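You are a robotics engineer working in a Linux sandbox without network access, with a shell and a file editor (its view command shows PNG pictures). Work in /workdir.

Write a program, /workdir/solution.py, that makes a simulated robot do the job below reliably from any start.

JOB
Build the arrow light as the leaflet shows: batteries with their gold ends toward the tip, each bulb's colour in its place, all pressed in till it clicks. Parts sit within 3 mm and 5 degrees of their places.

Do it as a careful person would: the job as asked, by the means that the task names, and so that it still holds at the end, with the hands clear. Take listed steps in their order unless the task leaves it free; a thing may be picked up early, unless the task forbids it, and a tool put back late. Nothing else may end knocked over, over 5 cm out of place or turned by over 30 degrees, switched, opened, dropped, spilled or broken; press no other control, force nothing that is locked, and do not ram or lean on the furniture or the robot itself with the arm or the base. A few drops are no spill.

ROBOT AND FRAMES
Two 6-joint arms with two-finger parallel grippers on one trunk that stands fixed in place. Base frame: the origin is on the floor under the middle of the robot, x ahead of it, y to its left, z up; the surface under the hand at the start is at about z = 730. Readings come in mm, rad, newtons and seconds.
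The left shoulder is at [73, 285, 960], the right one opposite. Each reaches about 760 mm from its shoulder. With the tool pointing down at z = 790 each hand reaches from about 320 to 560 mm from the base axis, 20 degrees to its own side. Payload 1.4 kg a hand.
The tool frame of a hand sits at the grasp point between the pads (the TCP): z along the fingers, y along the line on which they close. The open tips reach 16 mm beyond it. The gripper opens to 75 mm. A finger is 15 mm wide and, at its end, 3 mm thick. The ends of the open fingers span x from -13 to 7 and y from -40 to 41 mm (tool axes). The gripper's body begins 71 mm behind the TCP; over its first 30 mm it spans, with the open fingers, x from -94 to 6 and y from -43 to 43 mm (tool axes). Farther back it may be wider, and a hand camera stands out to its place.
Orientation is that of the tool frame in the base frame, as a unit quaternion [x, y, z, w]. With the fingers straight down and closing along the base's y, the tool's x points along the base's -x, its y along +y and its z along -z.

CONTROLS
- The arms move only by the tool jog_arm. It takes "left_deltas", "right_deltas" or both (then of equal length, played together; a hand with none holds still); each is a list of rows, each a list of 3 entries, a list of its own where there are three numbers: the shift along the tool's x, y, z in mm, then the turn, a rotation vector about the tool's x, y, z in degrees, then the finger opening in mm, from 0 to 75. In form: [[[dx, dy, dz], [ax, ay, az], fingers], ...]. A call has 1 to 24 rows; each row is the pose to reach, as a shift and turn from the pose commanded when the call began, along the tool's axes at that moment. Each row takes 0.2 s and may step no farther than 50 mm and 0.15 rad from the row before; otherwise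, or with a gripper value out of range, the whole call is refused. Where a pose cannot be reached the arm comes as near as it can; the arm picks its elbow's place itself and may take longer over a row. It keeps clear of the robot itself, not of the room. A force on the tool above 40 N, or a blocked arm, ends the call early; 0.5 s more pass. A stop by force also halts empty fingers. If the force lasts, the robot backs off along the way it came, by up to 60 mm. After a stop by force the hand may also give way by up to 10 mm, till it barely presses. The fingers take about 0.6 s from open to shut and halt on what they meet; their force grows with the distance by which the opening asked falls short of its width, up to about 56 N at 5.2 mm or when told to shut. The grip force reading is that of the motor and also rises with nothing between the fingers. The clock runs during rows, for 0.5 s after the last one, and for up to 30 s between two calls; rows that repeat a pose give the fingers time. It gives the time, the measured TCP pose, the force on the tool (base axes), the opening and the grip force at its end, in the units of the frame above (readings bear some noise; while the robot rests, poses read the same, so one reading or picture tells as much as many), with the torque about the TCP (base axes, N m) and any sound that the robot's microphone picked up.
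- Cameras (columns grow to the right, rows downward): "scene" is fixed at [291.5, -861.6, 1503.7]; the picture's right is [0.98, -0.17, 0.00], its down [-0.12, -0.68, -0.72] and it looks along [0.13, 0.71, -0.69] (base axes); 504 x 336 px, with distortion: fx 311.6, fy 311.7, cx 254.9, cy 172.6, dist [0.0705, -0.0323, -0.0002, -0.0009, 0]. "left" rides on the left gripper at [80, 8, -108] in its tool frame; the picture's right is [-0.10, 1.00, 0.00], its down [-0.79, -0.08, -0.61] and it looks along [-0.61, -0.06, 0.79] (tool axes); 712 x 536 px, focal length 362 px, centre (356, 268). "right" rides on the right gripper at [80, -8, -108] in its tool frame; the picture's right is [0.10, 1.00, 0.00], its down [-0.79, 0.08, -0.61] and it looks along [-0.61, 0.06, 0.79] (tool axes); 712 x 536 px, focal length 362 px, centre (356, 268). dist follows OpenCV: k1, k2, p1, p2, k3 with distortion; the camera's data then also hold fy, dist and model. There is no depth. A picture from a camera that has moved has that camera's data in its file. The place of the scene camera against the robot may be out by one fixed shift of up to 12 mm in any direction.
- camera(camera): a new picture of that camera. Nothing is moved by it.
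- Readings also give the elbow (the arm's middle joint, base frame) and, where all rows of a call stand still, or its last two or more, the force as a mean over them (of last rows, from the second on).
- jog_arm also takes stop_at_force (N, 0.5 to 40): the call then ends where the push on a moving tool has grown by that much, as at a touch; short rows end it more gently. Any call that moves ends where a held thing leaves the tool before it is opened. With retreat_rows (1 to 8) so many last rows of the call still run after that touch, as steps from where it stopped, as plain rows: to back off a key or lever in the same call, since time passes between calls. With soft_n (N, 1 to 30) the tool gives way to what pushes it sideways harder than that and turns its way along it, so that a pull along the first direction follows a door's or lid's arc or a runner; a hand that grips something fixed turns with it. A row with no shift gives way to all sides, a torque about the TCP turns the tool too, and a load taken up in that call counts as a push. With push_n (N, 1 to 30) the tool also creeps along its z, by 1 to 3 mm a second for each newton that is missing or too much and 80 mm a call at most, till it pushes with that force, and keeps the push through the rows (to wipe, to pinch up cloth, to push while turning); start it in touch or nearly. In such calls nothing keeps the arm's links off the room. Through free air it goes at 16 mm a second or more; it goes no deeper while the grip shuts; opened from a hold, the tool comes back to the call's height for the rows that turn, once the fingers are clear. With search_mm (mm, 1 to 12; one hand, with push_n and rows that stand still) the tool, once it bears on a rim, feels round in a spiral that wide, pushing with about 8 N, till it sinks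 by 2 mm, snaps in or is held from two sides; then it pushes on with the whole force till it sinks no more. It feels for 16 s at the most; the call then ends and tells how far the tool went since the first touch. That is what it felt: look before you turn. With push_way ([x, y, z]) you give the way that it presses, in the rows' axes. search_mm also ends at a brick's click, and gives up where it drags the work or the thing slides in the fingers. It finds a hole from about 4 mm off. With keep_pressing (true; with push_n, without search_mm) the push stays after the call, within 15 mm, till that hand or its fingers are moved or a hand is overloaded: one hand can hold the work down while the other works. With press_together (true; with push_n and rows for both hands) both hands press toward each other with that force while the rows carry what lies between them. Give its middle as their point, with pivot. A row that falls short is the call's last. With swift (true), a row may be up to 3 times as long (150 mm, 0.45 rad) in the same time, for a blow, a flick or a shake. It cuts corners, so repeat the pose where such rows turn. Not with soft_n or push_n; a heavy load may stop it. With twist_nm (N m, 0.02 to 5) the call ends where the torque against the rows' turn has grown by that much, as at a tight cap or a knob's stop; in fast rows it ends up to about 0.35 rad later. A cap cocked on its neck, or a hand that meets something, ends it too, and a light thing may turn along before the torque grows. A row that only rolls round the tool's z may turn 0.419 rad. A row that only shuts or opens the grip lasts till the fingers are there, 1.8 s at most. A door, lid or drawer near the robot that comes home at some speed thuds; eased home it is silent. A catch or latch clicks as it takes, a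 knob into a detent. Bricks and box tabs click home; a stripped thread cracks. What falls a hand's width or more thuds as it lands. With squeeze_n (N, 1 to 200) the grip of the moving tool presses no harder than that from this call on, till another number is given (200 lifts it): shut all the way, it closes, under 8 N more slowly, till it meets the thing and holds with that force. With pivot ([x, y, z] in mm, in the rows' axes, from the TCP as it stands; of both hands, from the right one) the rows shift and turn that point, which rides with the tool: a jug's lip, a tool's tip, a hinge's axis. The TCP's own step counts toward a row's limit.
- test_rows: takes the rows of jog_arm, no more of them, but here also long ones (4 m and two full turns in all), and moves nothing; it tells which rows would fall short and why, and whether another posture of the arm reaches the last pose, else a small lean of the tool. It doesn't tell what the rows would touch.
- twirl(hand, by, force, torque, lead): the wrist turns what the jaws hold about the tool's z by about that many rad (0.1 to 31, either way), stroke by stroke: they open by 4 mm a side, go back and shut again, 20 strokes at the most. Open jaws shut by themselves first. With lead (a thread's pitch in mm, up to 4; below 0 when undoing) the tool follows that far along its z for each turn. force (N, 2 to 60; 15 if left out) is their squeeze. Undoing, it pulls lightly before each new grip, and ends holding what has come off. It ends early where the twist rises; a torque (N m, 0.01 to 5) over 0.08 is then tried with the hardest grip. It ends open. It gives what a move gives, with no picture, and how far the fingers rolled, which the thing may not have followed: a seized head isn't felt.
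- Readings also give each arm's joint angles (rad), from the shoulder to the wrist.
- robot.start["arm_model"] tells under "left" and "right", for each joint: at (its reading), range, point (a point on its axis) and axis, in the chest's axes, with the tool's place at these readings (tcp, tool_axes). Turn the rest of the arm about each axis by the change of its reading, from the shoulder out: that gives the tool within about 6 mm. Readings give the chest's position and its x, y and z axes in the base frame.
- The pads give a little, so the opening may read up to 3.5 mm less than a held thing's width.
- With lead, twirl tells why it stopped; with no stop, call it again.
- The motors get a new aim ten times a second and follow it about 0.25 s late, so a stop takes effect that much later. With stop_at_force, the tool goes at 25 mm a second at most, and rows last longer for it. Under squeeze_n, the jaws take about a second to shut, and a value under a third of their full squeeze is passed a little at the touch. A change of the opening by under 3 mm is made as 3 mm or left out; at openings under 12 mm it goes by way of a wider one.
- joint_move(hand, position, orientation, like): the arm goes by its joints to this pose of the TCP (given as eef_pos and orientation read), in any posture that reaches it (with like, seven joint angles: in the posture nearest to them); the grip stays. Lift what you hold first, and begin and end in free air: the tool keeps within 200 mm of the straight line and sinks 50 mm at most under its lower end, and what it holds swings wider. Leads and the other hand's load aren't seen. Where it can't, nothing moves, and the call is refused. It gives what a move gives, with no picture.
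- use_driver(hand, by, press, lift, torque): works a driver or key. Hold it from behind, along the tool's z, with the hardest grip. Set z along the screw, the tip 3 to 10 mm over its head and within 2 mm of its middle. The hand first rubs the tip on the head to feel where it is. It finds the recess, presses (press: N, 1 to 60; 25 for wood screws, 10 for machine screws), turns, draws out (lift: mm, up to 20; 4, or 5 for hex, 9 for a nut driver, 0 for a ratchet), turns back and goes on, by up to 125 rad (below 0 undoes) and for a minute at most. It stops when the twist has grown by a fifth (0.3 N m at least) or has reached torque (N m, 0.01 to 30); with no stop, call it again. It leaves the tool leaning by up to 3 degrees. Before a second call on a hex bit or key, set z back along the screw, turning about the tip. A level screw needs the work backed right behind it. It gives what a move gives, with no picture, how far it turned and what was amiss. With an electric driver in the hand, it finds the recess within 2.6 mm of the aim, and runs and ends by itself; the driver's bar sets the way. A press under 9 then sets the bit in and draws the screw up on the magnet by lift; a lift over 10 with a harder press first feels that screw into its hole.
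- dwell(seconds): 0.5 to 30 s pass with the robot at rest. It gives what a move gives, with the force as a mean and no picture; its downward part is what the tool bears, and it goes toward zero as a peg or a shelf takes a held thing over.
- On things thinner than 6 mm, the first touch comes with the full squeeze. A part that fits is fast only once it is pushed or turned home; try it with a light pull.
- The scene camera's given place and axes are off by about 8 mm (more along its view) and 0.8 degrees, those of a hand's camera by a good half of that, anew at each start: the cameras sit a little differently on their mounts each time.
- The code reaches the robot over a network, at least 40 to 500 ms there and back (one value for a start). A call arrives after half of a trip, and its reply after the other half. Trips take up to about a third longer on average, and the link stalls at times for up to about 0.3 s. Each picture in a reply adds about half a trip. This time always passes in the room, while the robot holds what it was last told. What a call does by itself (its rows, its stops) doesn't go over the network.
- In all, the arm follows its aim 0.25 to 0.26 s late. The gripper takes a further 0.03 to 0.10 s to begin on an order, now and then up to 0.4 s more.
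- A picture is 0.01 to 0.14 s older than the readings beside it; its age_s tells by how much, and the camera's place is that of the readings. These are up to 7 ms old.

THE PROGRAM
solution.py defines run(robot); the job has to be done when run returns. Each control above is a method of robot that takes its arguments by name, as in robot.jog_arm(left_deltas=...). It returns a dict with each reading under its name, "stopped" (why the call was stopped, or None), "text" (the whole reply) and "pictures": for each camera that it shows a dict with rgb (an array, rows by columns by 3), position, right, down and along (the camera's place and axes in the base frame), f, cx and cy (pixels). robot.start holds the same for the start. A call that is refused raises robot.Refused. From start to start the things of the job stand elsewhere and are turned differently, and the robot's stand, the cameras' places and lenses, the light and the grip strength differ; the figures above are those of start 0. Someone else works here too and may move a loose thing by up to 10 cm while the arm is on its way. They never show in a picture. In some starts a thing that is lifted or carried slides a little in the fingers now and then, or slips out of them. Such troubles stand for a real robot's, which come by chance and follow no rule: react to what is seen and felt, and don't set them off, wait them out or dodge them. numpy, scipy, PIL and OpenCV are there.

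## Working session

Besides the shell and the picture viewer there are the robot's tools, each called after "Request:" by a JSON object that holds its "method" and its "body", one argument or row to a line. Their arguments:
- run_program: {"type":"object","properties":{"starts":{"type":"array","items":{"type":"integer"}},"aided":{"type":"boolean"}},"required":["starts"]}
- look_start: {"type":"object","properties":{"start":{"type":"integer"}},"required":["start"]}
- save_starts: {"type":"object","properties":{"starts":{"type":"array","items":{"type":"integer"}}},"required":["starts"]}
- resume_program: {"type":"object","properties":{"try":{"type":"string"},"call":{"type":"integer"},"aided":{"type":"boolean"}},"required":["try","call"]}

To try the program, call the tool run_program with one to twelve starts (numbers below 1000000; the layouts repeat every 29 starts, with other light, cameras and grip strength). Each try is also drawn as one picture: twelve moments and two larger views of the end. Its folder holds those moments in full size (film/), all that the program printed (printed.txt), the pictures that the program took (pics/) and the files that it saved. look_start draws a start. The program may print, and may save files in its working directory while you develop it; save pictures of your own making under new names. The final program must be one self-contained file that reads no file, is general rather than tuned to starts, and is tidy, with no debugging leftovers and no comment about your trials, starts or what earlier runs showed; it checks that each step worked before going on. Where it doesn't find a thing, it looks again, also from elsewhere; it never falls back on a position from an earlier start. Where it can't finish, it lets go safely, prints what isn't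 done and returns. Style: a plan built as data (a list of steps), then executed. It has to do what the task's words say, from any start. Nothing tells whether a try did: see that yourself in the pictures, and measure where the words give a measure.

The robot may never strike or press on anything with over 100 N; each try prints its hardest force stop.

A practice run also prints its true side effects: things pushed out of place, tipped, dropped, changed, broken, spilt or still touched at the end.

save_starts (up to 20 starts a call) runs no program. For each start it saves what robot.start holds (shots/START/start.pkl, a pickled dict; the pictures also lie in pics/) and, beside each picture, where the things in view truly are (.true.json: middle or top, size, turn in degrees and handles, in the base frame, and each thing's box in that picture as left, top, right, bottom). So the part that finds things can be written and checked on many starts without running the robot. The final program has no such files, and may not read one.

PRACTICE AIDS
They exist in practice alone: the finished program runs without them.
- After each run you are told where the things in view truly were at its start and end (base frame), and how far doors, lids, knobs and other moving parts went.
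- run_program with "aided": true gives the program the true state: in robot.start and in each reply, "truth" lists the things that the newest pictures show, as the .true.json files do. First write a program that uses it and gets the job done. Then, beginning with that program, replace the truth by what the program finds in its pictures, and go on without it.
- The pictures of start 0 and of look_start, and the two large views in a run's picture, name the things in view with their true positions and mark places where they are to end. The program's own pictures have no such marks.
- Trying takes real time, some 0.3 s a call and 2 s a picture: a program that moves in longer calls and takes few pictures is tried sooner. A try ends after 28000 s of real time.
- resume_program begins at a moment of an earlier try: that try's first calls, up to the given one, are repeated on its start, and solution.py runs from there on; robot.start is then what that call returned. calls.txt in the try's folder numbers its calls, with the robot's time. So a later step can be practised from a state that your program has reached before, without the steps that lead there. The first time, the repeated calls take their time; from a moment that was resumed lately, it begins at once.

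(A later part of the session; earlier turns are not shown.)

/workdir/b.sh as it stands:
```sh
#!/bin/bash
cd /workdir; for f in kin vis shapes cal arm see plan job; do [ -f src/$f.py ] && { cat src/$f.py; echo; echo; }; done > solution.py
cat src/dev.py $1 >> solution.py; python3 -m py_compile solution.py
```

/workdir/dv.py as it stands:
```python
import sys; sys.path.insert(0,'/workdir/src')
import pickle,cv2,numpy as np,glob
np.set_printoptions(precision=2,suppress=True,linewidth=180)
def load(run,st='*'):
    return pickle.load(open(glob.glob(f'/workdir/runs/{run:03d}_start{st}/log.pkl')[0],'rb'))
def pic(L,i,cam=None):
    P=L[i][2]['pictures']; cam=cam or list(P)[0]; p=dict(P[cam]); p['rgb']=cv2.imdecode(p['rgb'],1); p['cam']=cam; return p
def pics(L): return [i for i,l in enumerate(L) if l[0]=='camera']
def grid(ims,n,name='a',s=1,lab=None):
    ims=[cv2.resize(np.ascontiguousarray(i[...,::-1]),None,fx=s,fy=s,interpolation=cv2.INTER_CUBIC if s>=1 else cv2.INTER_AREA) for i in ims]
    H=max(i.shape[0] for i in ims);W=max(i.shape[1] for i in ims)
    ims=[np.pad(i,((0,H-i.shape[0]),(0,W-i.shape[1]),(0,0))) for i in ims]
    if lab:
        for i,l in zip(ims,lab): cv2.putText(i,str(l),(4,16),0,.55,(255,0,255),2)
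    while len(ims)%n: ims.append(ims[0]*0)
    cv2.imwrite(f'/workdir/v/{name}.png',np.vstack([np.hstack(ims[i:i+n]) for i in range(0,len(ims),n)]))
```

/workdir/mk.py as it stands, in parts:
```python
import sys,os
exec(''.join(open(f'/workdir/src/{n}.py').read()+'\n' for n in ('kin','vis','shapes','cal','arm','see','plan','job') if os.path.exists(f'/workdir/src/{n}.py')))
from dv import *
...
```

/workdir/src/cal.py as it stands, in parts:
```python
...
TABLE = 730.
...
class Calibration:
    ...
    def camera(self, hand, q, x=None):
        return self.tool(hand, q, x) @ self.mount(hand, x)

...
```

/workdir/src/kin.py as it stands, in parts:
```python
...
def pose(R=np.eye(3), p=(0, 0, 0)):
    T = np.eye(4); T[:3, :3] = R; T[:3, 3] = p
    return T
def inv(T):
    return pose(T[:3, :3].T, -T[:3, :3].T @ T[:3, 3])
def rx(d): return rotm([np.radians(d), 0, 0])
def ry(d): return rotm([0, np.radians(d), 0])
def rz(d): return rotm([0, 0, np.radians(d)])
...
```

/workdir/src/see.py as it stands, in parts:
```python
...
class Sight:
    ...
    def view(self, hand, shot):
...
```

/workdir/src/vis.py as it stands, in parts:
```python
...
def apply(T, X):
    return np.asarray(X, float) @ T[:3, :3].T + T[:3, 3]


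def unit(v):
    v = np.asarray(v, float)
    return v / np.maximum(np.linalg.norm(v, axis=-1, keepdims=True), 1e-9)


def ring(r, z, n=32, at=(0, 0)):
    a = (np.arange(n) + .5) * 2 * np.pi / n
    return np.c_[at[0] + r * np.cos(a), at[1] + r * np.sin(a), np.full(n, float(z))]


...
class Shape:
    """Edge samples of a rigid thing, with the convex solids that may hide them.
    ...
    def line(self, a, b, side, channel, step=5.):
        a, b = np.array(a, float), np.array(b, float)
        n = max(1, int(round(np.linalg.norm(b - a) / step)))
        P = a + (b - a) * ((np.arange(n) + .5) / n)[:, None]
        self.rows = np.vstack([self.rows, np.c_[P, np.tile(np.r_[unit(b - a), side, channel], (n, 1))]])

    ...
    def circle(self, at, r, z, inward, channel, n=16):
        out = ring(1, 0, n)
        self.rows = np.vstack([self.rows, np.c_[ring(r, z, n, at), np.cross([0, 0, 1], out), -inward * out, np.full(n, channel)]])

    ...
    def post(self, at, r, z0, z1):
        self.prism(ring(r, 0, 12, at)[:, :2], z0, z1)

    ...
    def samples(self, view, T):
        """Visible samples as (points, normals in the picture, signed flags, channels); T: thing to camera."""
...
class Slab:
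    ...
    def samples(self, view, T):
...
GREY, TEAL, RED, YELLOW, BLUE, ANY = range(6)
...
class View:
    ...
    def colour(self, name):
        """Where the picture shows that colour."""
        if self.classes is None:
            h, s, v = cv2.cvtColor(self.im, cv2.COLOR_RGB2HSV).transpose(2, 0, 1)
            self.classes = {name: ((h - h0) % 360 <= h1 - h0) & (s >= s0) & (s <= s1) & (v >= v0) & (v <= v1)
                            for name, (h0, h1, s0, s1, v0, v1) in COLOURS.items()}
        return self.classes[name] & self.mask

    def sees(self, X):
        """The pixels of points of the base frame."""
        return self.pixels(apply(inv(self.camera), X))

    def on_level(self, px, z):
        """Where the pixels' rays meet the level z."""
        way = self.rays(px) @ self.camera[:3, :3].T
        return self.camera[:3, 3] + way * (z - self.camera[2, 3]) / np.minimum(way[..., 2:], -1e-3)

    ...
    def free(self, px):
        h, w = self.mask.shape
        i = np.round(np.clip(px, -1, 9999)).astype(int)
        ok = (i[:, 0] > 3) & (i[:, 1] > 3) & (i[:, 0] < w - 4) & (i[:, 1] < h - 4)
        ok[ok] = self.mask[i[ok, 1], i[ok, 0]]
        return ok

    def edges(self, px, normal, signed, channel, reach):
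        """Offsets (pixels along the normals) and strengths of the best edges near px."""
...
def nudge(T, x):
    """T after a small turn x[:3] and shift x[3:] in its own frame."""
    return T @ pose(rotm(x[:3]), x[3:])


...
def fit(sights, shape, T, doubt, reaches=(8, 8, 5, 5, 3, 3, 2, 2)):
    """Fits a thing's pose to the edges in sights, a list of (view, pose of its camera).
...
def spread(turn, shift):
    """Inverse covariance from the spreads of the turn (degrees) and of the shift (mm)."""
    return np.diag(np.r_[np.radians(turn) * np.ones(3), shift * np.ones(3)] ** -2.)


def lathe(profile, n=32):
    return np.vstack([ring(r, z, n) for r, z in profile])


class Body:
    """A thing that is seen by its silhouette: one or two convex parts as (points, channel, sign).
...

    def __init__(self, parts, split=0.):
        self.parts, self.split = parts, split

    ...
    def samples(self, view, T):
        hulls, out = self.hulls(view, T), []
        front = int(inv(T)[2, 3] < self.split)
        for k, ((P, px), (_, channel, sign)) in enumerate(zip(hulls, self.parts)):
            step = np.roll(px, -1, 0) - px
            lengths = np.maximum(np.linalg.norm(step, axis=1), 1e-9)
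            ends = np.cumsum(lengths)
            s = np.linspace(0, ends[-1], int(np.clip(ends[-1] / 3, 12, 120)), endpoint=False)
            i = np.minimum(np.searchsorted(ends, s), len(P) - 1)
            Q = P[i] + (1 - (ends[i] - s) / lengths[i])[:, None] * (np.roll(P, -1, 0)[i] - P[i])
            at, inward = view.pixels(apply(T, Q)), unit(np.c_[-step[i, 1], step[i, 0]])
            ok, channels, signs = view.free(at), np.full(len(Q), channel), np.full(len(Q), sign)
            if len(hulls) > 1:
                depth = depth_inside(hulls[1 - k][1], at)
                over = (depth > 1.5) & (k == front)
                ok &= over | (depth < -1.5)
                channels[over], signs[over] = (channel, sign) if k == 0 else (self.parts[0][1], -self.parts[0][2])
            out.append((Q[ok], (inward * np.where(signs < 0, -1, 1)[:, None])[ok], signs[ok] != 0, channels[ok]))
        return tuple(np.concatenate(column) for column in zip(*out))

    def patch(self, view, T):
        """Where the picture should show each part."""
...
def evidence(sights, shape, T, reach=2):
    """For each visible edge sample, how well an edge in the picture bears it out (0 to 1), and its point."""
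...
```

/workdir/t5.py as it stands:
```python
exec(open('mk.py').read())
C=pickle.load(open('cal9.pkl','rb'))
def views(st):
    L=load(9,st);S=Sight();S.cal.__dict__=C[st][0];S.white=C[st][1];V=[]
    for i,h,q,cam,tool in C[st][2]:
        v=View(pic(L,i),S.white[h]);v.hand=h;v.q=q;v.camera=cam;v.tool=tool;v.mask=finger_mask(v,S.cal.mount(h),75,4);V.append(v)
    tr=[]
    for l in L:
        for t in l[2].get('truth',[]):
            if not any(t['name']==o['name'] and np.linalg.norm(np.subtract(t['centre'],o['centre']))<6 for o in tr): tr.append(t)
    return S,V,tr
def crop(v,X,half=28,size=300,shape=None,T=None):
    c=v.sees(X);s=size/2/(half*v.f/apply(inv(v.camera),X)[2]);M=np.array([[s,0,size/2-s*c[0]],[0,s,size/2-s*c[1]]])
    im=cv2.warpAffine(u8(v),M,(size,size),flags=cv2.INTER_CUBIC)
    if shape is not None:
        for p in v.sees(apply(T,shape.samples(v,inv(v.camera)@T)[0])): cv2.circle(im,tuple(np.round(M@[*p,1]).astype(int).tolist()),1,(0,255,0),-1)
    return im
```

View /workdir/v/a.png

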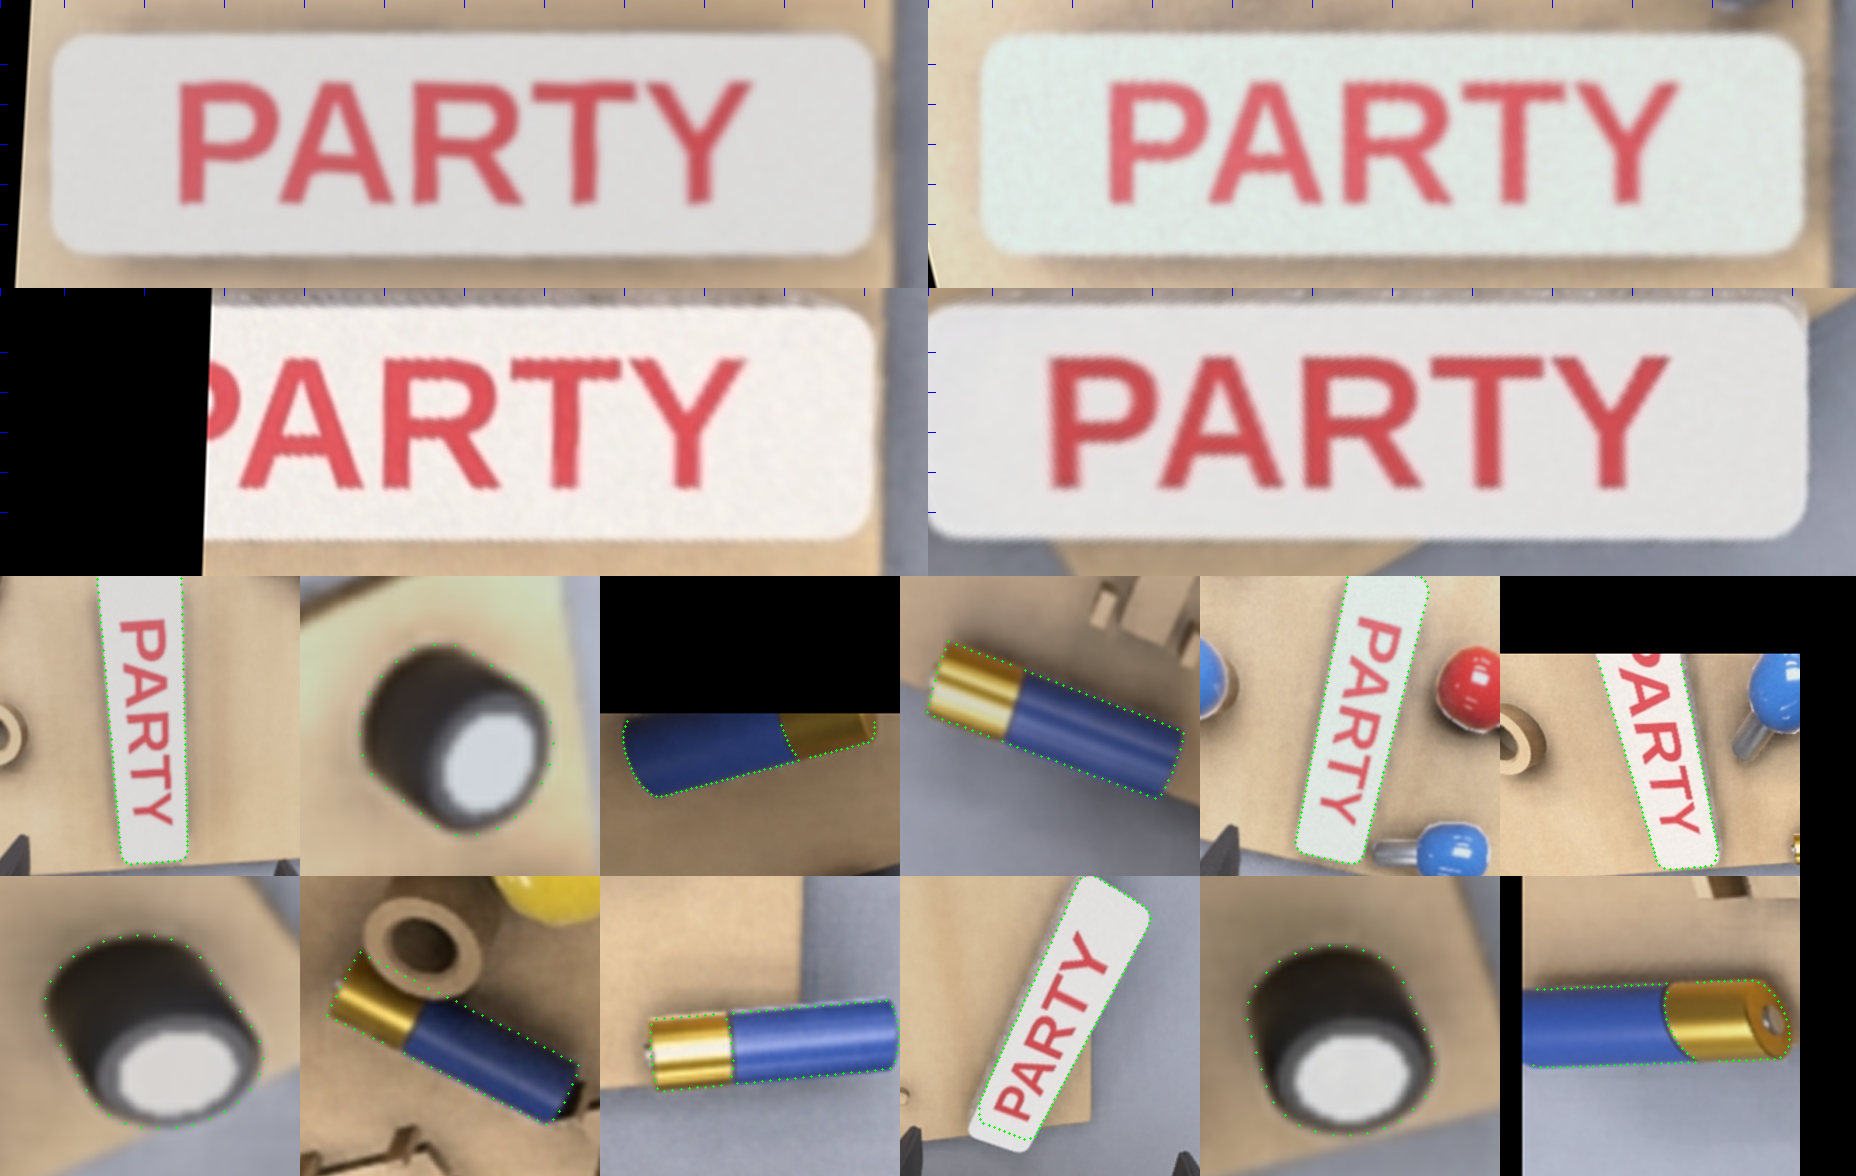

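```bash
cd /workdir && cat >> src/shapes.py <<'E'


GLOBE = [(5.6, -14), (8.1, -12.9), (10.3, -11), (12, -7.4), (12.75, -4), (12.85, 0), (12.65, 4), (11.8, 7.4),
         (10.1, 10.2), (7.9, 12.3), (5, 13.7), (.5, 14.5)]
STEM = [(4.4, -32.5), (5.6, -31.3), (5.6, -14)]
BATTERY = [(7, -25), (7, 24)]
KNOB = [(10.9, -10), (10.9, 7), (10, 9.6)]
LETTERS = [(-34.5, -7.5, -34.5, 7.5, 1.6), (-21.9, -7.5, -18, 3, 1.55), (-10.4, -7.5, -14.2, 3, 1.55), (-5.05, -7.5, -5.05, 7.5, 1.6),
           (5.6, -7.5, 1.9, -1.8, 1.55), (9, 6.55, 21, 6.55, 1.25), (15.1, -7.5, 15.1, 5, 1.6), (29.4, -7.5, 29.4, -1.5, 1.6),
           (27.7, 2, 24.3, 7.3, 1.5), (31.1, 2, 34.5, 7.3, 1.5), (-32.5, 6.55, -27.5, 6.55, 1.25), (-3, 6.55, 2, 6.55, 1.25)]


def plaque_shape():
    shape = Shape()
    for s in (-1, 1):
        shape.line((-47, 14 * s, 7), (47, 14 * s, 7), (0, 0, 0), ANY, 4.)
        shape.line((52 * s, -9, 7), (52 * s, 9, 7), (0, 0, 0), ANY, 2.)
        for x0, y0, x1, y1, half in LETTERS:
            side = s * np.cross([0, 0, 1], unit([x1 - x0, y1 - y0, 0]))
            shape.line((x0, y0, 7) - half * side, (x1, y1, 7) - half * side, side, RED, 2.)
    return shape


def knob_shape():
    top = Shape()
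    top.circle((0, 0), 7.5, 10, 0, GREY, 24)
    top.post((0, 0), 10, -10, 9.9)
    return Body([(lathe(KNOB), GREY, -1)], edges=top)


COLOUR_CHANNEL = {'red': RED, 'yellow': YELLOW, 'blue': BLUE}
SHAPES = {'battery': Body([(lathe([(7, 10), BATTERY[1]]), YELLOW, 1), (lathe([BATTERY[0], (7, 10)]), BLUE, 1)], 10),
          'plaque': plaque_shape(), 'knob': knob_shape(),
          **{kind: Body([(lathe(GLOBE), channel, 1), (lathe(STEM), ANY, 0)], -14) for kind, channel in COLOUR_CHANNEL.items()}}
E
python3 - <<'E'
s=open('src/vis.py').read()
s=s.replace("def __init__(self, parts, split=0.):\n        self.parts, self.split = parts, split","def __init__(self, parts, split=0., edges=None):\n        self.parts, self.split, self.edges = parts, split, edges")
s=s.replace("signs[ok] != 0, channels[ok]))\n","signs[ok] != 0, channels[ok]))\n        if self.edges is not None:\n            out.append(self.edges.samples(view, T))\n")
s=s.replace("    'wood':","    'pink': (335, 375, .2, 1, 60, 999), 'wood':")
open('src/vis.py','w').write(s)
E
cat > src/parts.py <<'E'
# ---------------------------------------------------------------- finding the small parts

class Part:
    """A loose part. Bulbs, batteries and the knob have z along their axis, toward the globe's top,
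    the gold end and the lid; a bulb's origin is the middle of its globe."""

    def __init__(self, kind, T, score=0.):
        self.kind, self.T, self.score = kind, T, score

    @property
    def place(self):
        return self.T[:3, 3]


def filled(mask, size):
    mask = cv2.morphologyEx(mask.astype(np.uint8), cv2.MORPH_CLOSE, cv2.getStructuringElement(cv2.MORPH_ELLIPSE, (size, size)))
    return cv2.drawContours(mask, cv2.findContours(mask, cv2.RETR_EXTERNAL, cv2.CHAIN_APPROX_SIMPLE)[0], -1, 1, -1)


def on_table(X):
    return 150 < X[0] < 830 and abs(X[1]) < 760 and TABLE - 6 < X[2] < TABLE + 90


def spots(view, mask, radius, level):
    """The middles, at that level, of the patches that are about twice radius thick."""
    depth, found = cv2.distanceTransform(np.pad(mask, 1), cv2.DIST_L2, 5)[1:-1, 1:-1], []
    rows, cols = np.nonzero((depth >= cv2.dilate(depth, np.ones((7, 7), np.uint8))) & (depth > 2.5))
    for i in np.argsort(-depth[rows, cols])[:150]:
        X = view.on_level([cols[i], rows[i]], level)
        away = apply(inv(view.camera), X)[2]
        size = depth[rows[i], cols[i]] * away / view.f / radius
        if on_table(X) and away < 560 and .55 < size < 1.7 and all(np.linalg.norm(X - Y) > 1.4 * radius for Y in found):
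            found.append(X)
    return found


def share_of(view, mask, where):
    where = where & view.mask
    return mask[where].mean() if where.any() else 0.


def judge(view, kind, T):
    """How much speaks for that part at T, and the share of its edges that the picture shows."""
    shape = SHAPES[kind]
    seen = evidence([(view, view.camera)], shape, T)[0]
    if len(seen) < 14:
        return -99., 0.
    score, share = (seen - .4).sum(), seen.mean()
    if kind != 'plaque':
        patch = shape.patch(view, inv(view.camera) @ T)
        if kind == 'battery':
            wanted = [(patch == 1, view.colour('gold') | view.colour('yellow'), .15), (patch == 2, view.colour('navy'), .4)]
        else:
            wanted = [(patch == 1, view.colour('dim' if kind == 'knob' else kind), .35)]
        for where, mask, least in wanted:
            if (where & view.mask).sum() > 25 and share_of(view, mask, where) < least:
                return -99., 0.
        if kind in COLOUR_CHANNEL:
            stem = (patch == 2) & view.mask
            score -= .25 * np.sqrt(stem.sum()) * share_of(view, view.colour('wood') | view.colour(kind), stem)
    return score, share


def best_guess(view, kind, guesses, doubt, keep=4):
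    """The best of the guessed poses after fitting, as a Part, or None."""
    sights, shape = [(view, view.camera)], SHAPES[kind]
    if len(guesses) > keep:
        guesses = sorted(guesses, key=lambda T: -(evidence(sights, shape, T, 4)[0] - .4).sum())[:keep]
    best = None
    for T in guesses:
        T = fit(sights, shape, T, doubt(T), (7, 5, 4, 3, 2, 2))[0]
        score, share = judge(view, kind, T)
        if share > .45 and on_table(T[:3, 3]) and (best is None or score > best.score):
            best = Part(kind, T, score)
    return best


def lying_doubt(turn, tilt, shift, rise):
    """The doubt about a pose, given about and along the base's axes."""
    def doubt(T):
        R = np.kron(np.eye(2), T[:3, :3])
        return R.T @ spread([tilt, tilt, turn], [shift, shift, rise]) @ R
    return doubt


def find_bulbs(view, kind, wanted):
    ball = Body([(lathe([(13.3 * np.sin(a), 13.3 * np.cos(a)) for a in np.linspace(.1, 3.04, 12)], 24), COLOUR_CHANNEL[kind], 1)])
    for X in filter(wanted, spots(view, filled(view.colour(kind), 5), 13, TABLE + 22)):
        X = fit([(view, view.camera)], ball, pose(p=X), spread(.1, [12, 12, 9]), (12, 12, 8, 6, 4, 4))[0][:3, 3]
        doubt, best = lying_doubt(15, 6, 6, 4), []
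        for level, turns in ((np.clip(X[2], TABLE + 13, TABLE + 50), [ry(0)]),
                             (np.clip(X[2], TABLE + 13, TABLE + 50), [rz(a) @ ry(t) for a in range(0, 360, 12) for t in (75, 94)])):
            at = view.on_level(view.sees(X), level)
            best.append(best_guess(view, kind, [pose(R, at) for R in turns], doubt, 6))
        yield max(filter(None, best), key=lambda p: p.score, default=None)


def find_batteries(view, wanted):
    count, labels = cv2.connectedComponents(filled(view.colour('navy'), 3))
    done = set()
    for X in filter(wanted, spots(view, filled(view.colour('navy'), 3), 7, TABLE + 13)):
        rows, cols = np.nonzero(labels == labels[tuple(np.round(view.sees(X)).astype(int)[::-1])])
        near = view.on_level(np.c_[cols, rows], TABLE + 13)
        near = near[np.linalg.norm(near - X, axis=1) < 40]
        if tuple(near.mean(0).round()) not in done:
            done.add(tuple(near.mean(0).round()))
            anchors = [view.on_level(view.sees(near.mean(0)), TABLE + z) for z in (8, 17)] + [X]
            guesses = [nudge(pose(rz(a) @ ry(t), at), [0, 0, 0, 0, 0, 7.5]) for at in anchors for a in range(0, 360, 12) for t in (75, 90, 105)]
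            yield best_guess(view, 'battery', guesses, lying_doubt(12, 6, 8, 4), 8)


def find_plaque(view, wanted, others):
    text = view.colour('pink')
    for part in others:
        if part.kind == 'red':
            text = text & (cv2.dilate(SHAPES['red'].patch(view, inv(view.camera) @ part.T), np.ones((7, 7), np.uint8)) == 0)
    rows, cols = np.nonzero(text & (cv2.blur(view.colour('white') * np.float32(1), (15, 15)) > .08))
    points = view.on_level(np.c_[cols, rows], TABLE + 20)[:, :2]
    points = points[(points[:, 0] > 150) & (points[:, 0] < 830) & (np.abs(points[:, 1]) < 760)]
    cells = np.zeros((180, 400), np.uint8)
    index = tuple(((points - [130, -800]) // 4).astype(int).T)
    cells[index] = 1
    count, labels = cv2.connectedComponents(cv2.dilate(cells, np.ones((3, 3), np.uint8)))
    for k in range(1, count):
        letters = points[labels[index] == k]
        if len(letters) < 40 or not wanted([*letters.mean(0), TABLE]):
            continue
        way = np.linalg.eigh(np.cov(letters.T))[1][:, 1]
        along = (letters - letters.mean(0)) @ way
        length = np.ptp(along)
        if 28 < length < 95:
            middle = view.sees([*(letters.mean(0) + way * (along.max() + along.min()) / 2), TABLE + 20])
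            yaw = np.degrees(np.arctan2(way[1], way[0]))
            slides = [0] if length > 62 else np.arange(-1, 1.01, .25) * (72 - length) / 2
            guesses = [nudge(pose(rz(yaw + a) @ rx(t), view.on_level(middle, TABLE + z)), [0, 0, 0, s, 0, -7])
                       for a in (0, 180) for t in (-18, 0, 18) for z in (14, 19, 24) for s in slides]
            yield best_guess(view, 'plaque', guesses, lying_doubt(5, 8, 6, 4), 8)


def find_knob(view, wanted):
    for X in filter(wanted, spots(view, filled(view.colour('dark'), 3), 11.5, TABLE + 17)):
        turns = [ry(0), ry(180)] + [rz(a) @ ry(90) for a in range(0, 360, 20)]
        levels = [view.on_level(view.sees(X), TABLE + z) for z in (10, 19)]
        best = [best_guess(view, 'knob', [pose(R, at) for R in group for at in levels], lying_doubt(15, 2, 6, 2))
                for group in (turns[:1], turns[2:])]
        yield max(filter(None, best), key=lambda p: p.score, default=None)


def find_parts(view, kinds, wanted=lambda X: True):
    """The parts of these kinds that the view shows at the wanted places, the plainest first."""
    parts = [part for kind in COLOUR_CHANNEL if kind in kinds for part in find_bulbs(view, kind, wanted) if part]
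    parts += find_batteries(view, wanted) if 'battery' in kinds else []
    parts += find_plaque(view, wanted, list(filter(None, parts))) if 'plaque' in kinds else []
    parts += find_knob(view, wanted) if 'knob' in kinds else []
    return distinct(filter(None, parts))


def distinct(parts):
    kept = []
    for part in sorted(parts, key=lambda p: -p.score):
        if all(np.linalg.norm(part.place - other.place) > (11 if part.kind == 'battery' else 19) for other in kept):
            kept.append(part)
    return kept
E
sed -i "s/cal arm see plan/cal arm see parts plan/" b.sh; sed -i "s/'see','plan'/'see','parts','plan'/" mk.py
cat > t6.py <<'E'
exec(open('t5.py').read())
import time
from multiprocessing import Pool
def kind(t):
    n=t['name'];return n.split()[0] if 'push-in' in n else 'battery' if 'batt' in n else 'plaque' if 'plaq' in n else 'knob' if 'knob' in n else None
def centre(p): return apply(p.T,[0,0,-9]) if p.kind in COLOUR_CHANNEL else p.place
def job(st):
    S,V,tr=views(st);tr=[t for t in tr if kind(t)];R=[];bad=[];t0=time.time()
    for k,v in enumerate(V):
        P=find_parts(v,SHAPES if v.hand=='right' else ('knob',));used=set()
        for p in P:
            c=[t for t in tr if kind(t)==p.kind];t=min(c,key=lambda t:np.linalg.norm(centre(p)-t['centre']));e=centre(p)-t['centre'];used.add(id(t));d=np.linalg.norm(v.camera[:3,3]-p.place)
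            wrong=np.linalg.norm(e)>20;off=np.linalg.norm(e[:2])>7 or (p.kind in('battery','plaque') and abs((np.degrees(np.arctan2(*p.T[1::-1,2 if p.kind=='battery' else 0]))-t['yaw']+180)%360-180)>8)
            R.append((p.kind,'false' if wrong else 'off' if off else 'ok',d,p.score,*e))
            if wrong or off and d<300: bad.append((crop(v,p.place,45,240,SHAPES[p.kind],p.T),f'{st}.{k} {p.kind[:3]} {p.score:.0f} {"F" if wrong else np.linalg.norm(e).round()}'))
        for t in tr:
            X=np.array(t['centre']);d=np.linalg.norm(v.camera[:3,3]-X)
            if id(t) not in used and (kind(t)=='knob')==(v.hand=='left') and d<450 and v.free(v.sees(ring(24,X[2],8,X[:2]))).all() and apply(inv(v.camera),X)[2]>50:
                R.append((kind(t),'miss',d,0,0,0,0));bad.append((crop(v,X,45,240),f'{st}.{k} {kind(t)[:3]} miss {d:.0f}'))
    return R,bad,time.time()-t0
cv2.setNumThreads(1);O=Pool(2).map(job,(0,2,7,10,12,17,23,26),1);R=sum((o[0] for o in O),[]);bad=sum((o[1] for o in O),[]);print([round(o[2]) for o in O],len(bad))
for k in SHAPES:
    r=[x for x in R if x[0]==k];print(k,{s:sum(x[1]==s for x in r) for s in ('ok','off','false','miss')},'close err',np.std([x[4:] for x in r if x[1]=='ok' and x[2]<260] or [[0,0,0]],0),np.mean([x[4:] for x in r if x[1]=='ok' and x[2]<260] or [[0,0,0]],0),np.percentile([x[3] for x in r if x[1]=='ok'],[2,10,50]))
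pickle.dump(bad,open('bad.pkl','wb'));bad=bad[::max(1,len(bad)//48)][:48];grid([b[0] for b in bad],8,'a',1,[b[1] for b in bad])
E
time OMP_NUM_THREADS=1 python3 t6.py
```

```text
[19, 21, 23, 21, 23, 18, 19, 21] 610
battery {'ok': 77, 'off': 38, 'false': 1, 'miss': 10} close err [2.35 1.86 3.09] [ 2.36 -0.71 -1.45] [ 8.25 11.79 23.13]
plaque {'ok': 57, 'off': 7, 'false': 0, 'miss': 0} close err [2.12 1.27 0.77] [ 1.72 -0.29  0.8 ] [38.67 53.9  89.76]
knob {'ok': 5, 'off': 1, 'false': 463, 'miss': 1} close err [0. 0. 0.] [0. 0. 0.] [3.62 4.6  9.88]
red {'ok': 130, 'off': 28, 'false': 17, 'miss': 1} close err [2.23 1.93 3.67] [ 1.58 -0.43  1.23] [ 8.3  12.47 20.19]
yellow {'ok': 106, 'off': 14, 'false': 15, 'miss': 26} close err [1.57 1.97 2.73] [ 0.67 -0.61  1.6 ] [13.88 16.06 28.27]
blue {'ok': 136, 'off': 36, 'false': 8, 'miss': 19} close err [1.75 1.49 2.74] [ 1.11 -0.07  1.07] [ 9.37 13.71 22.98]
real	1m27.225s
user	2m46.737s
sys	0m0.629s
```

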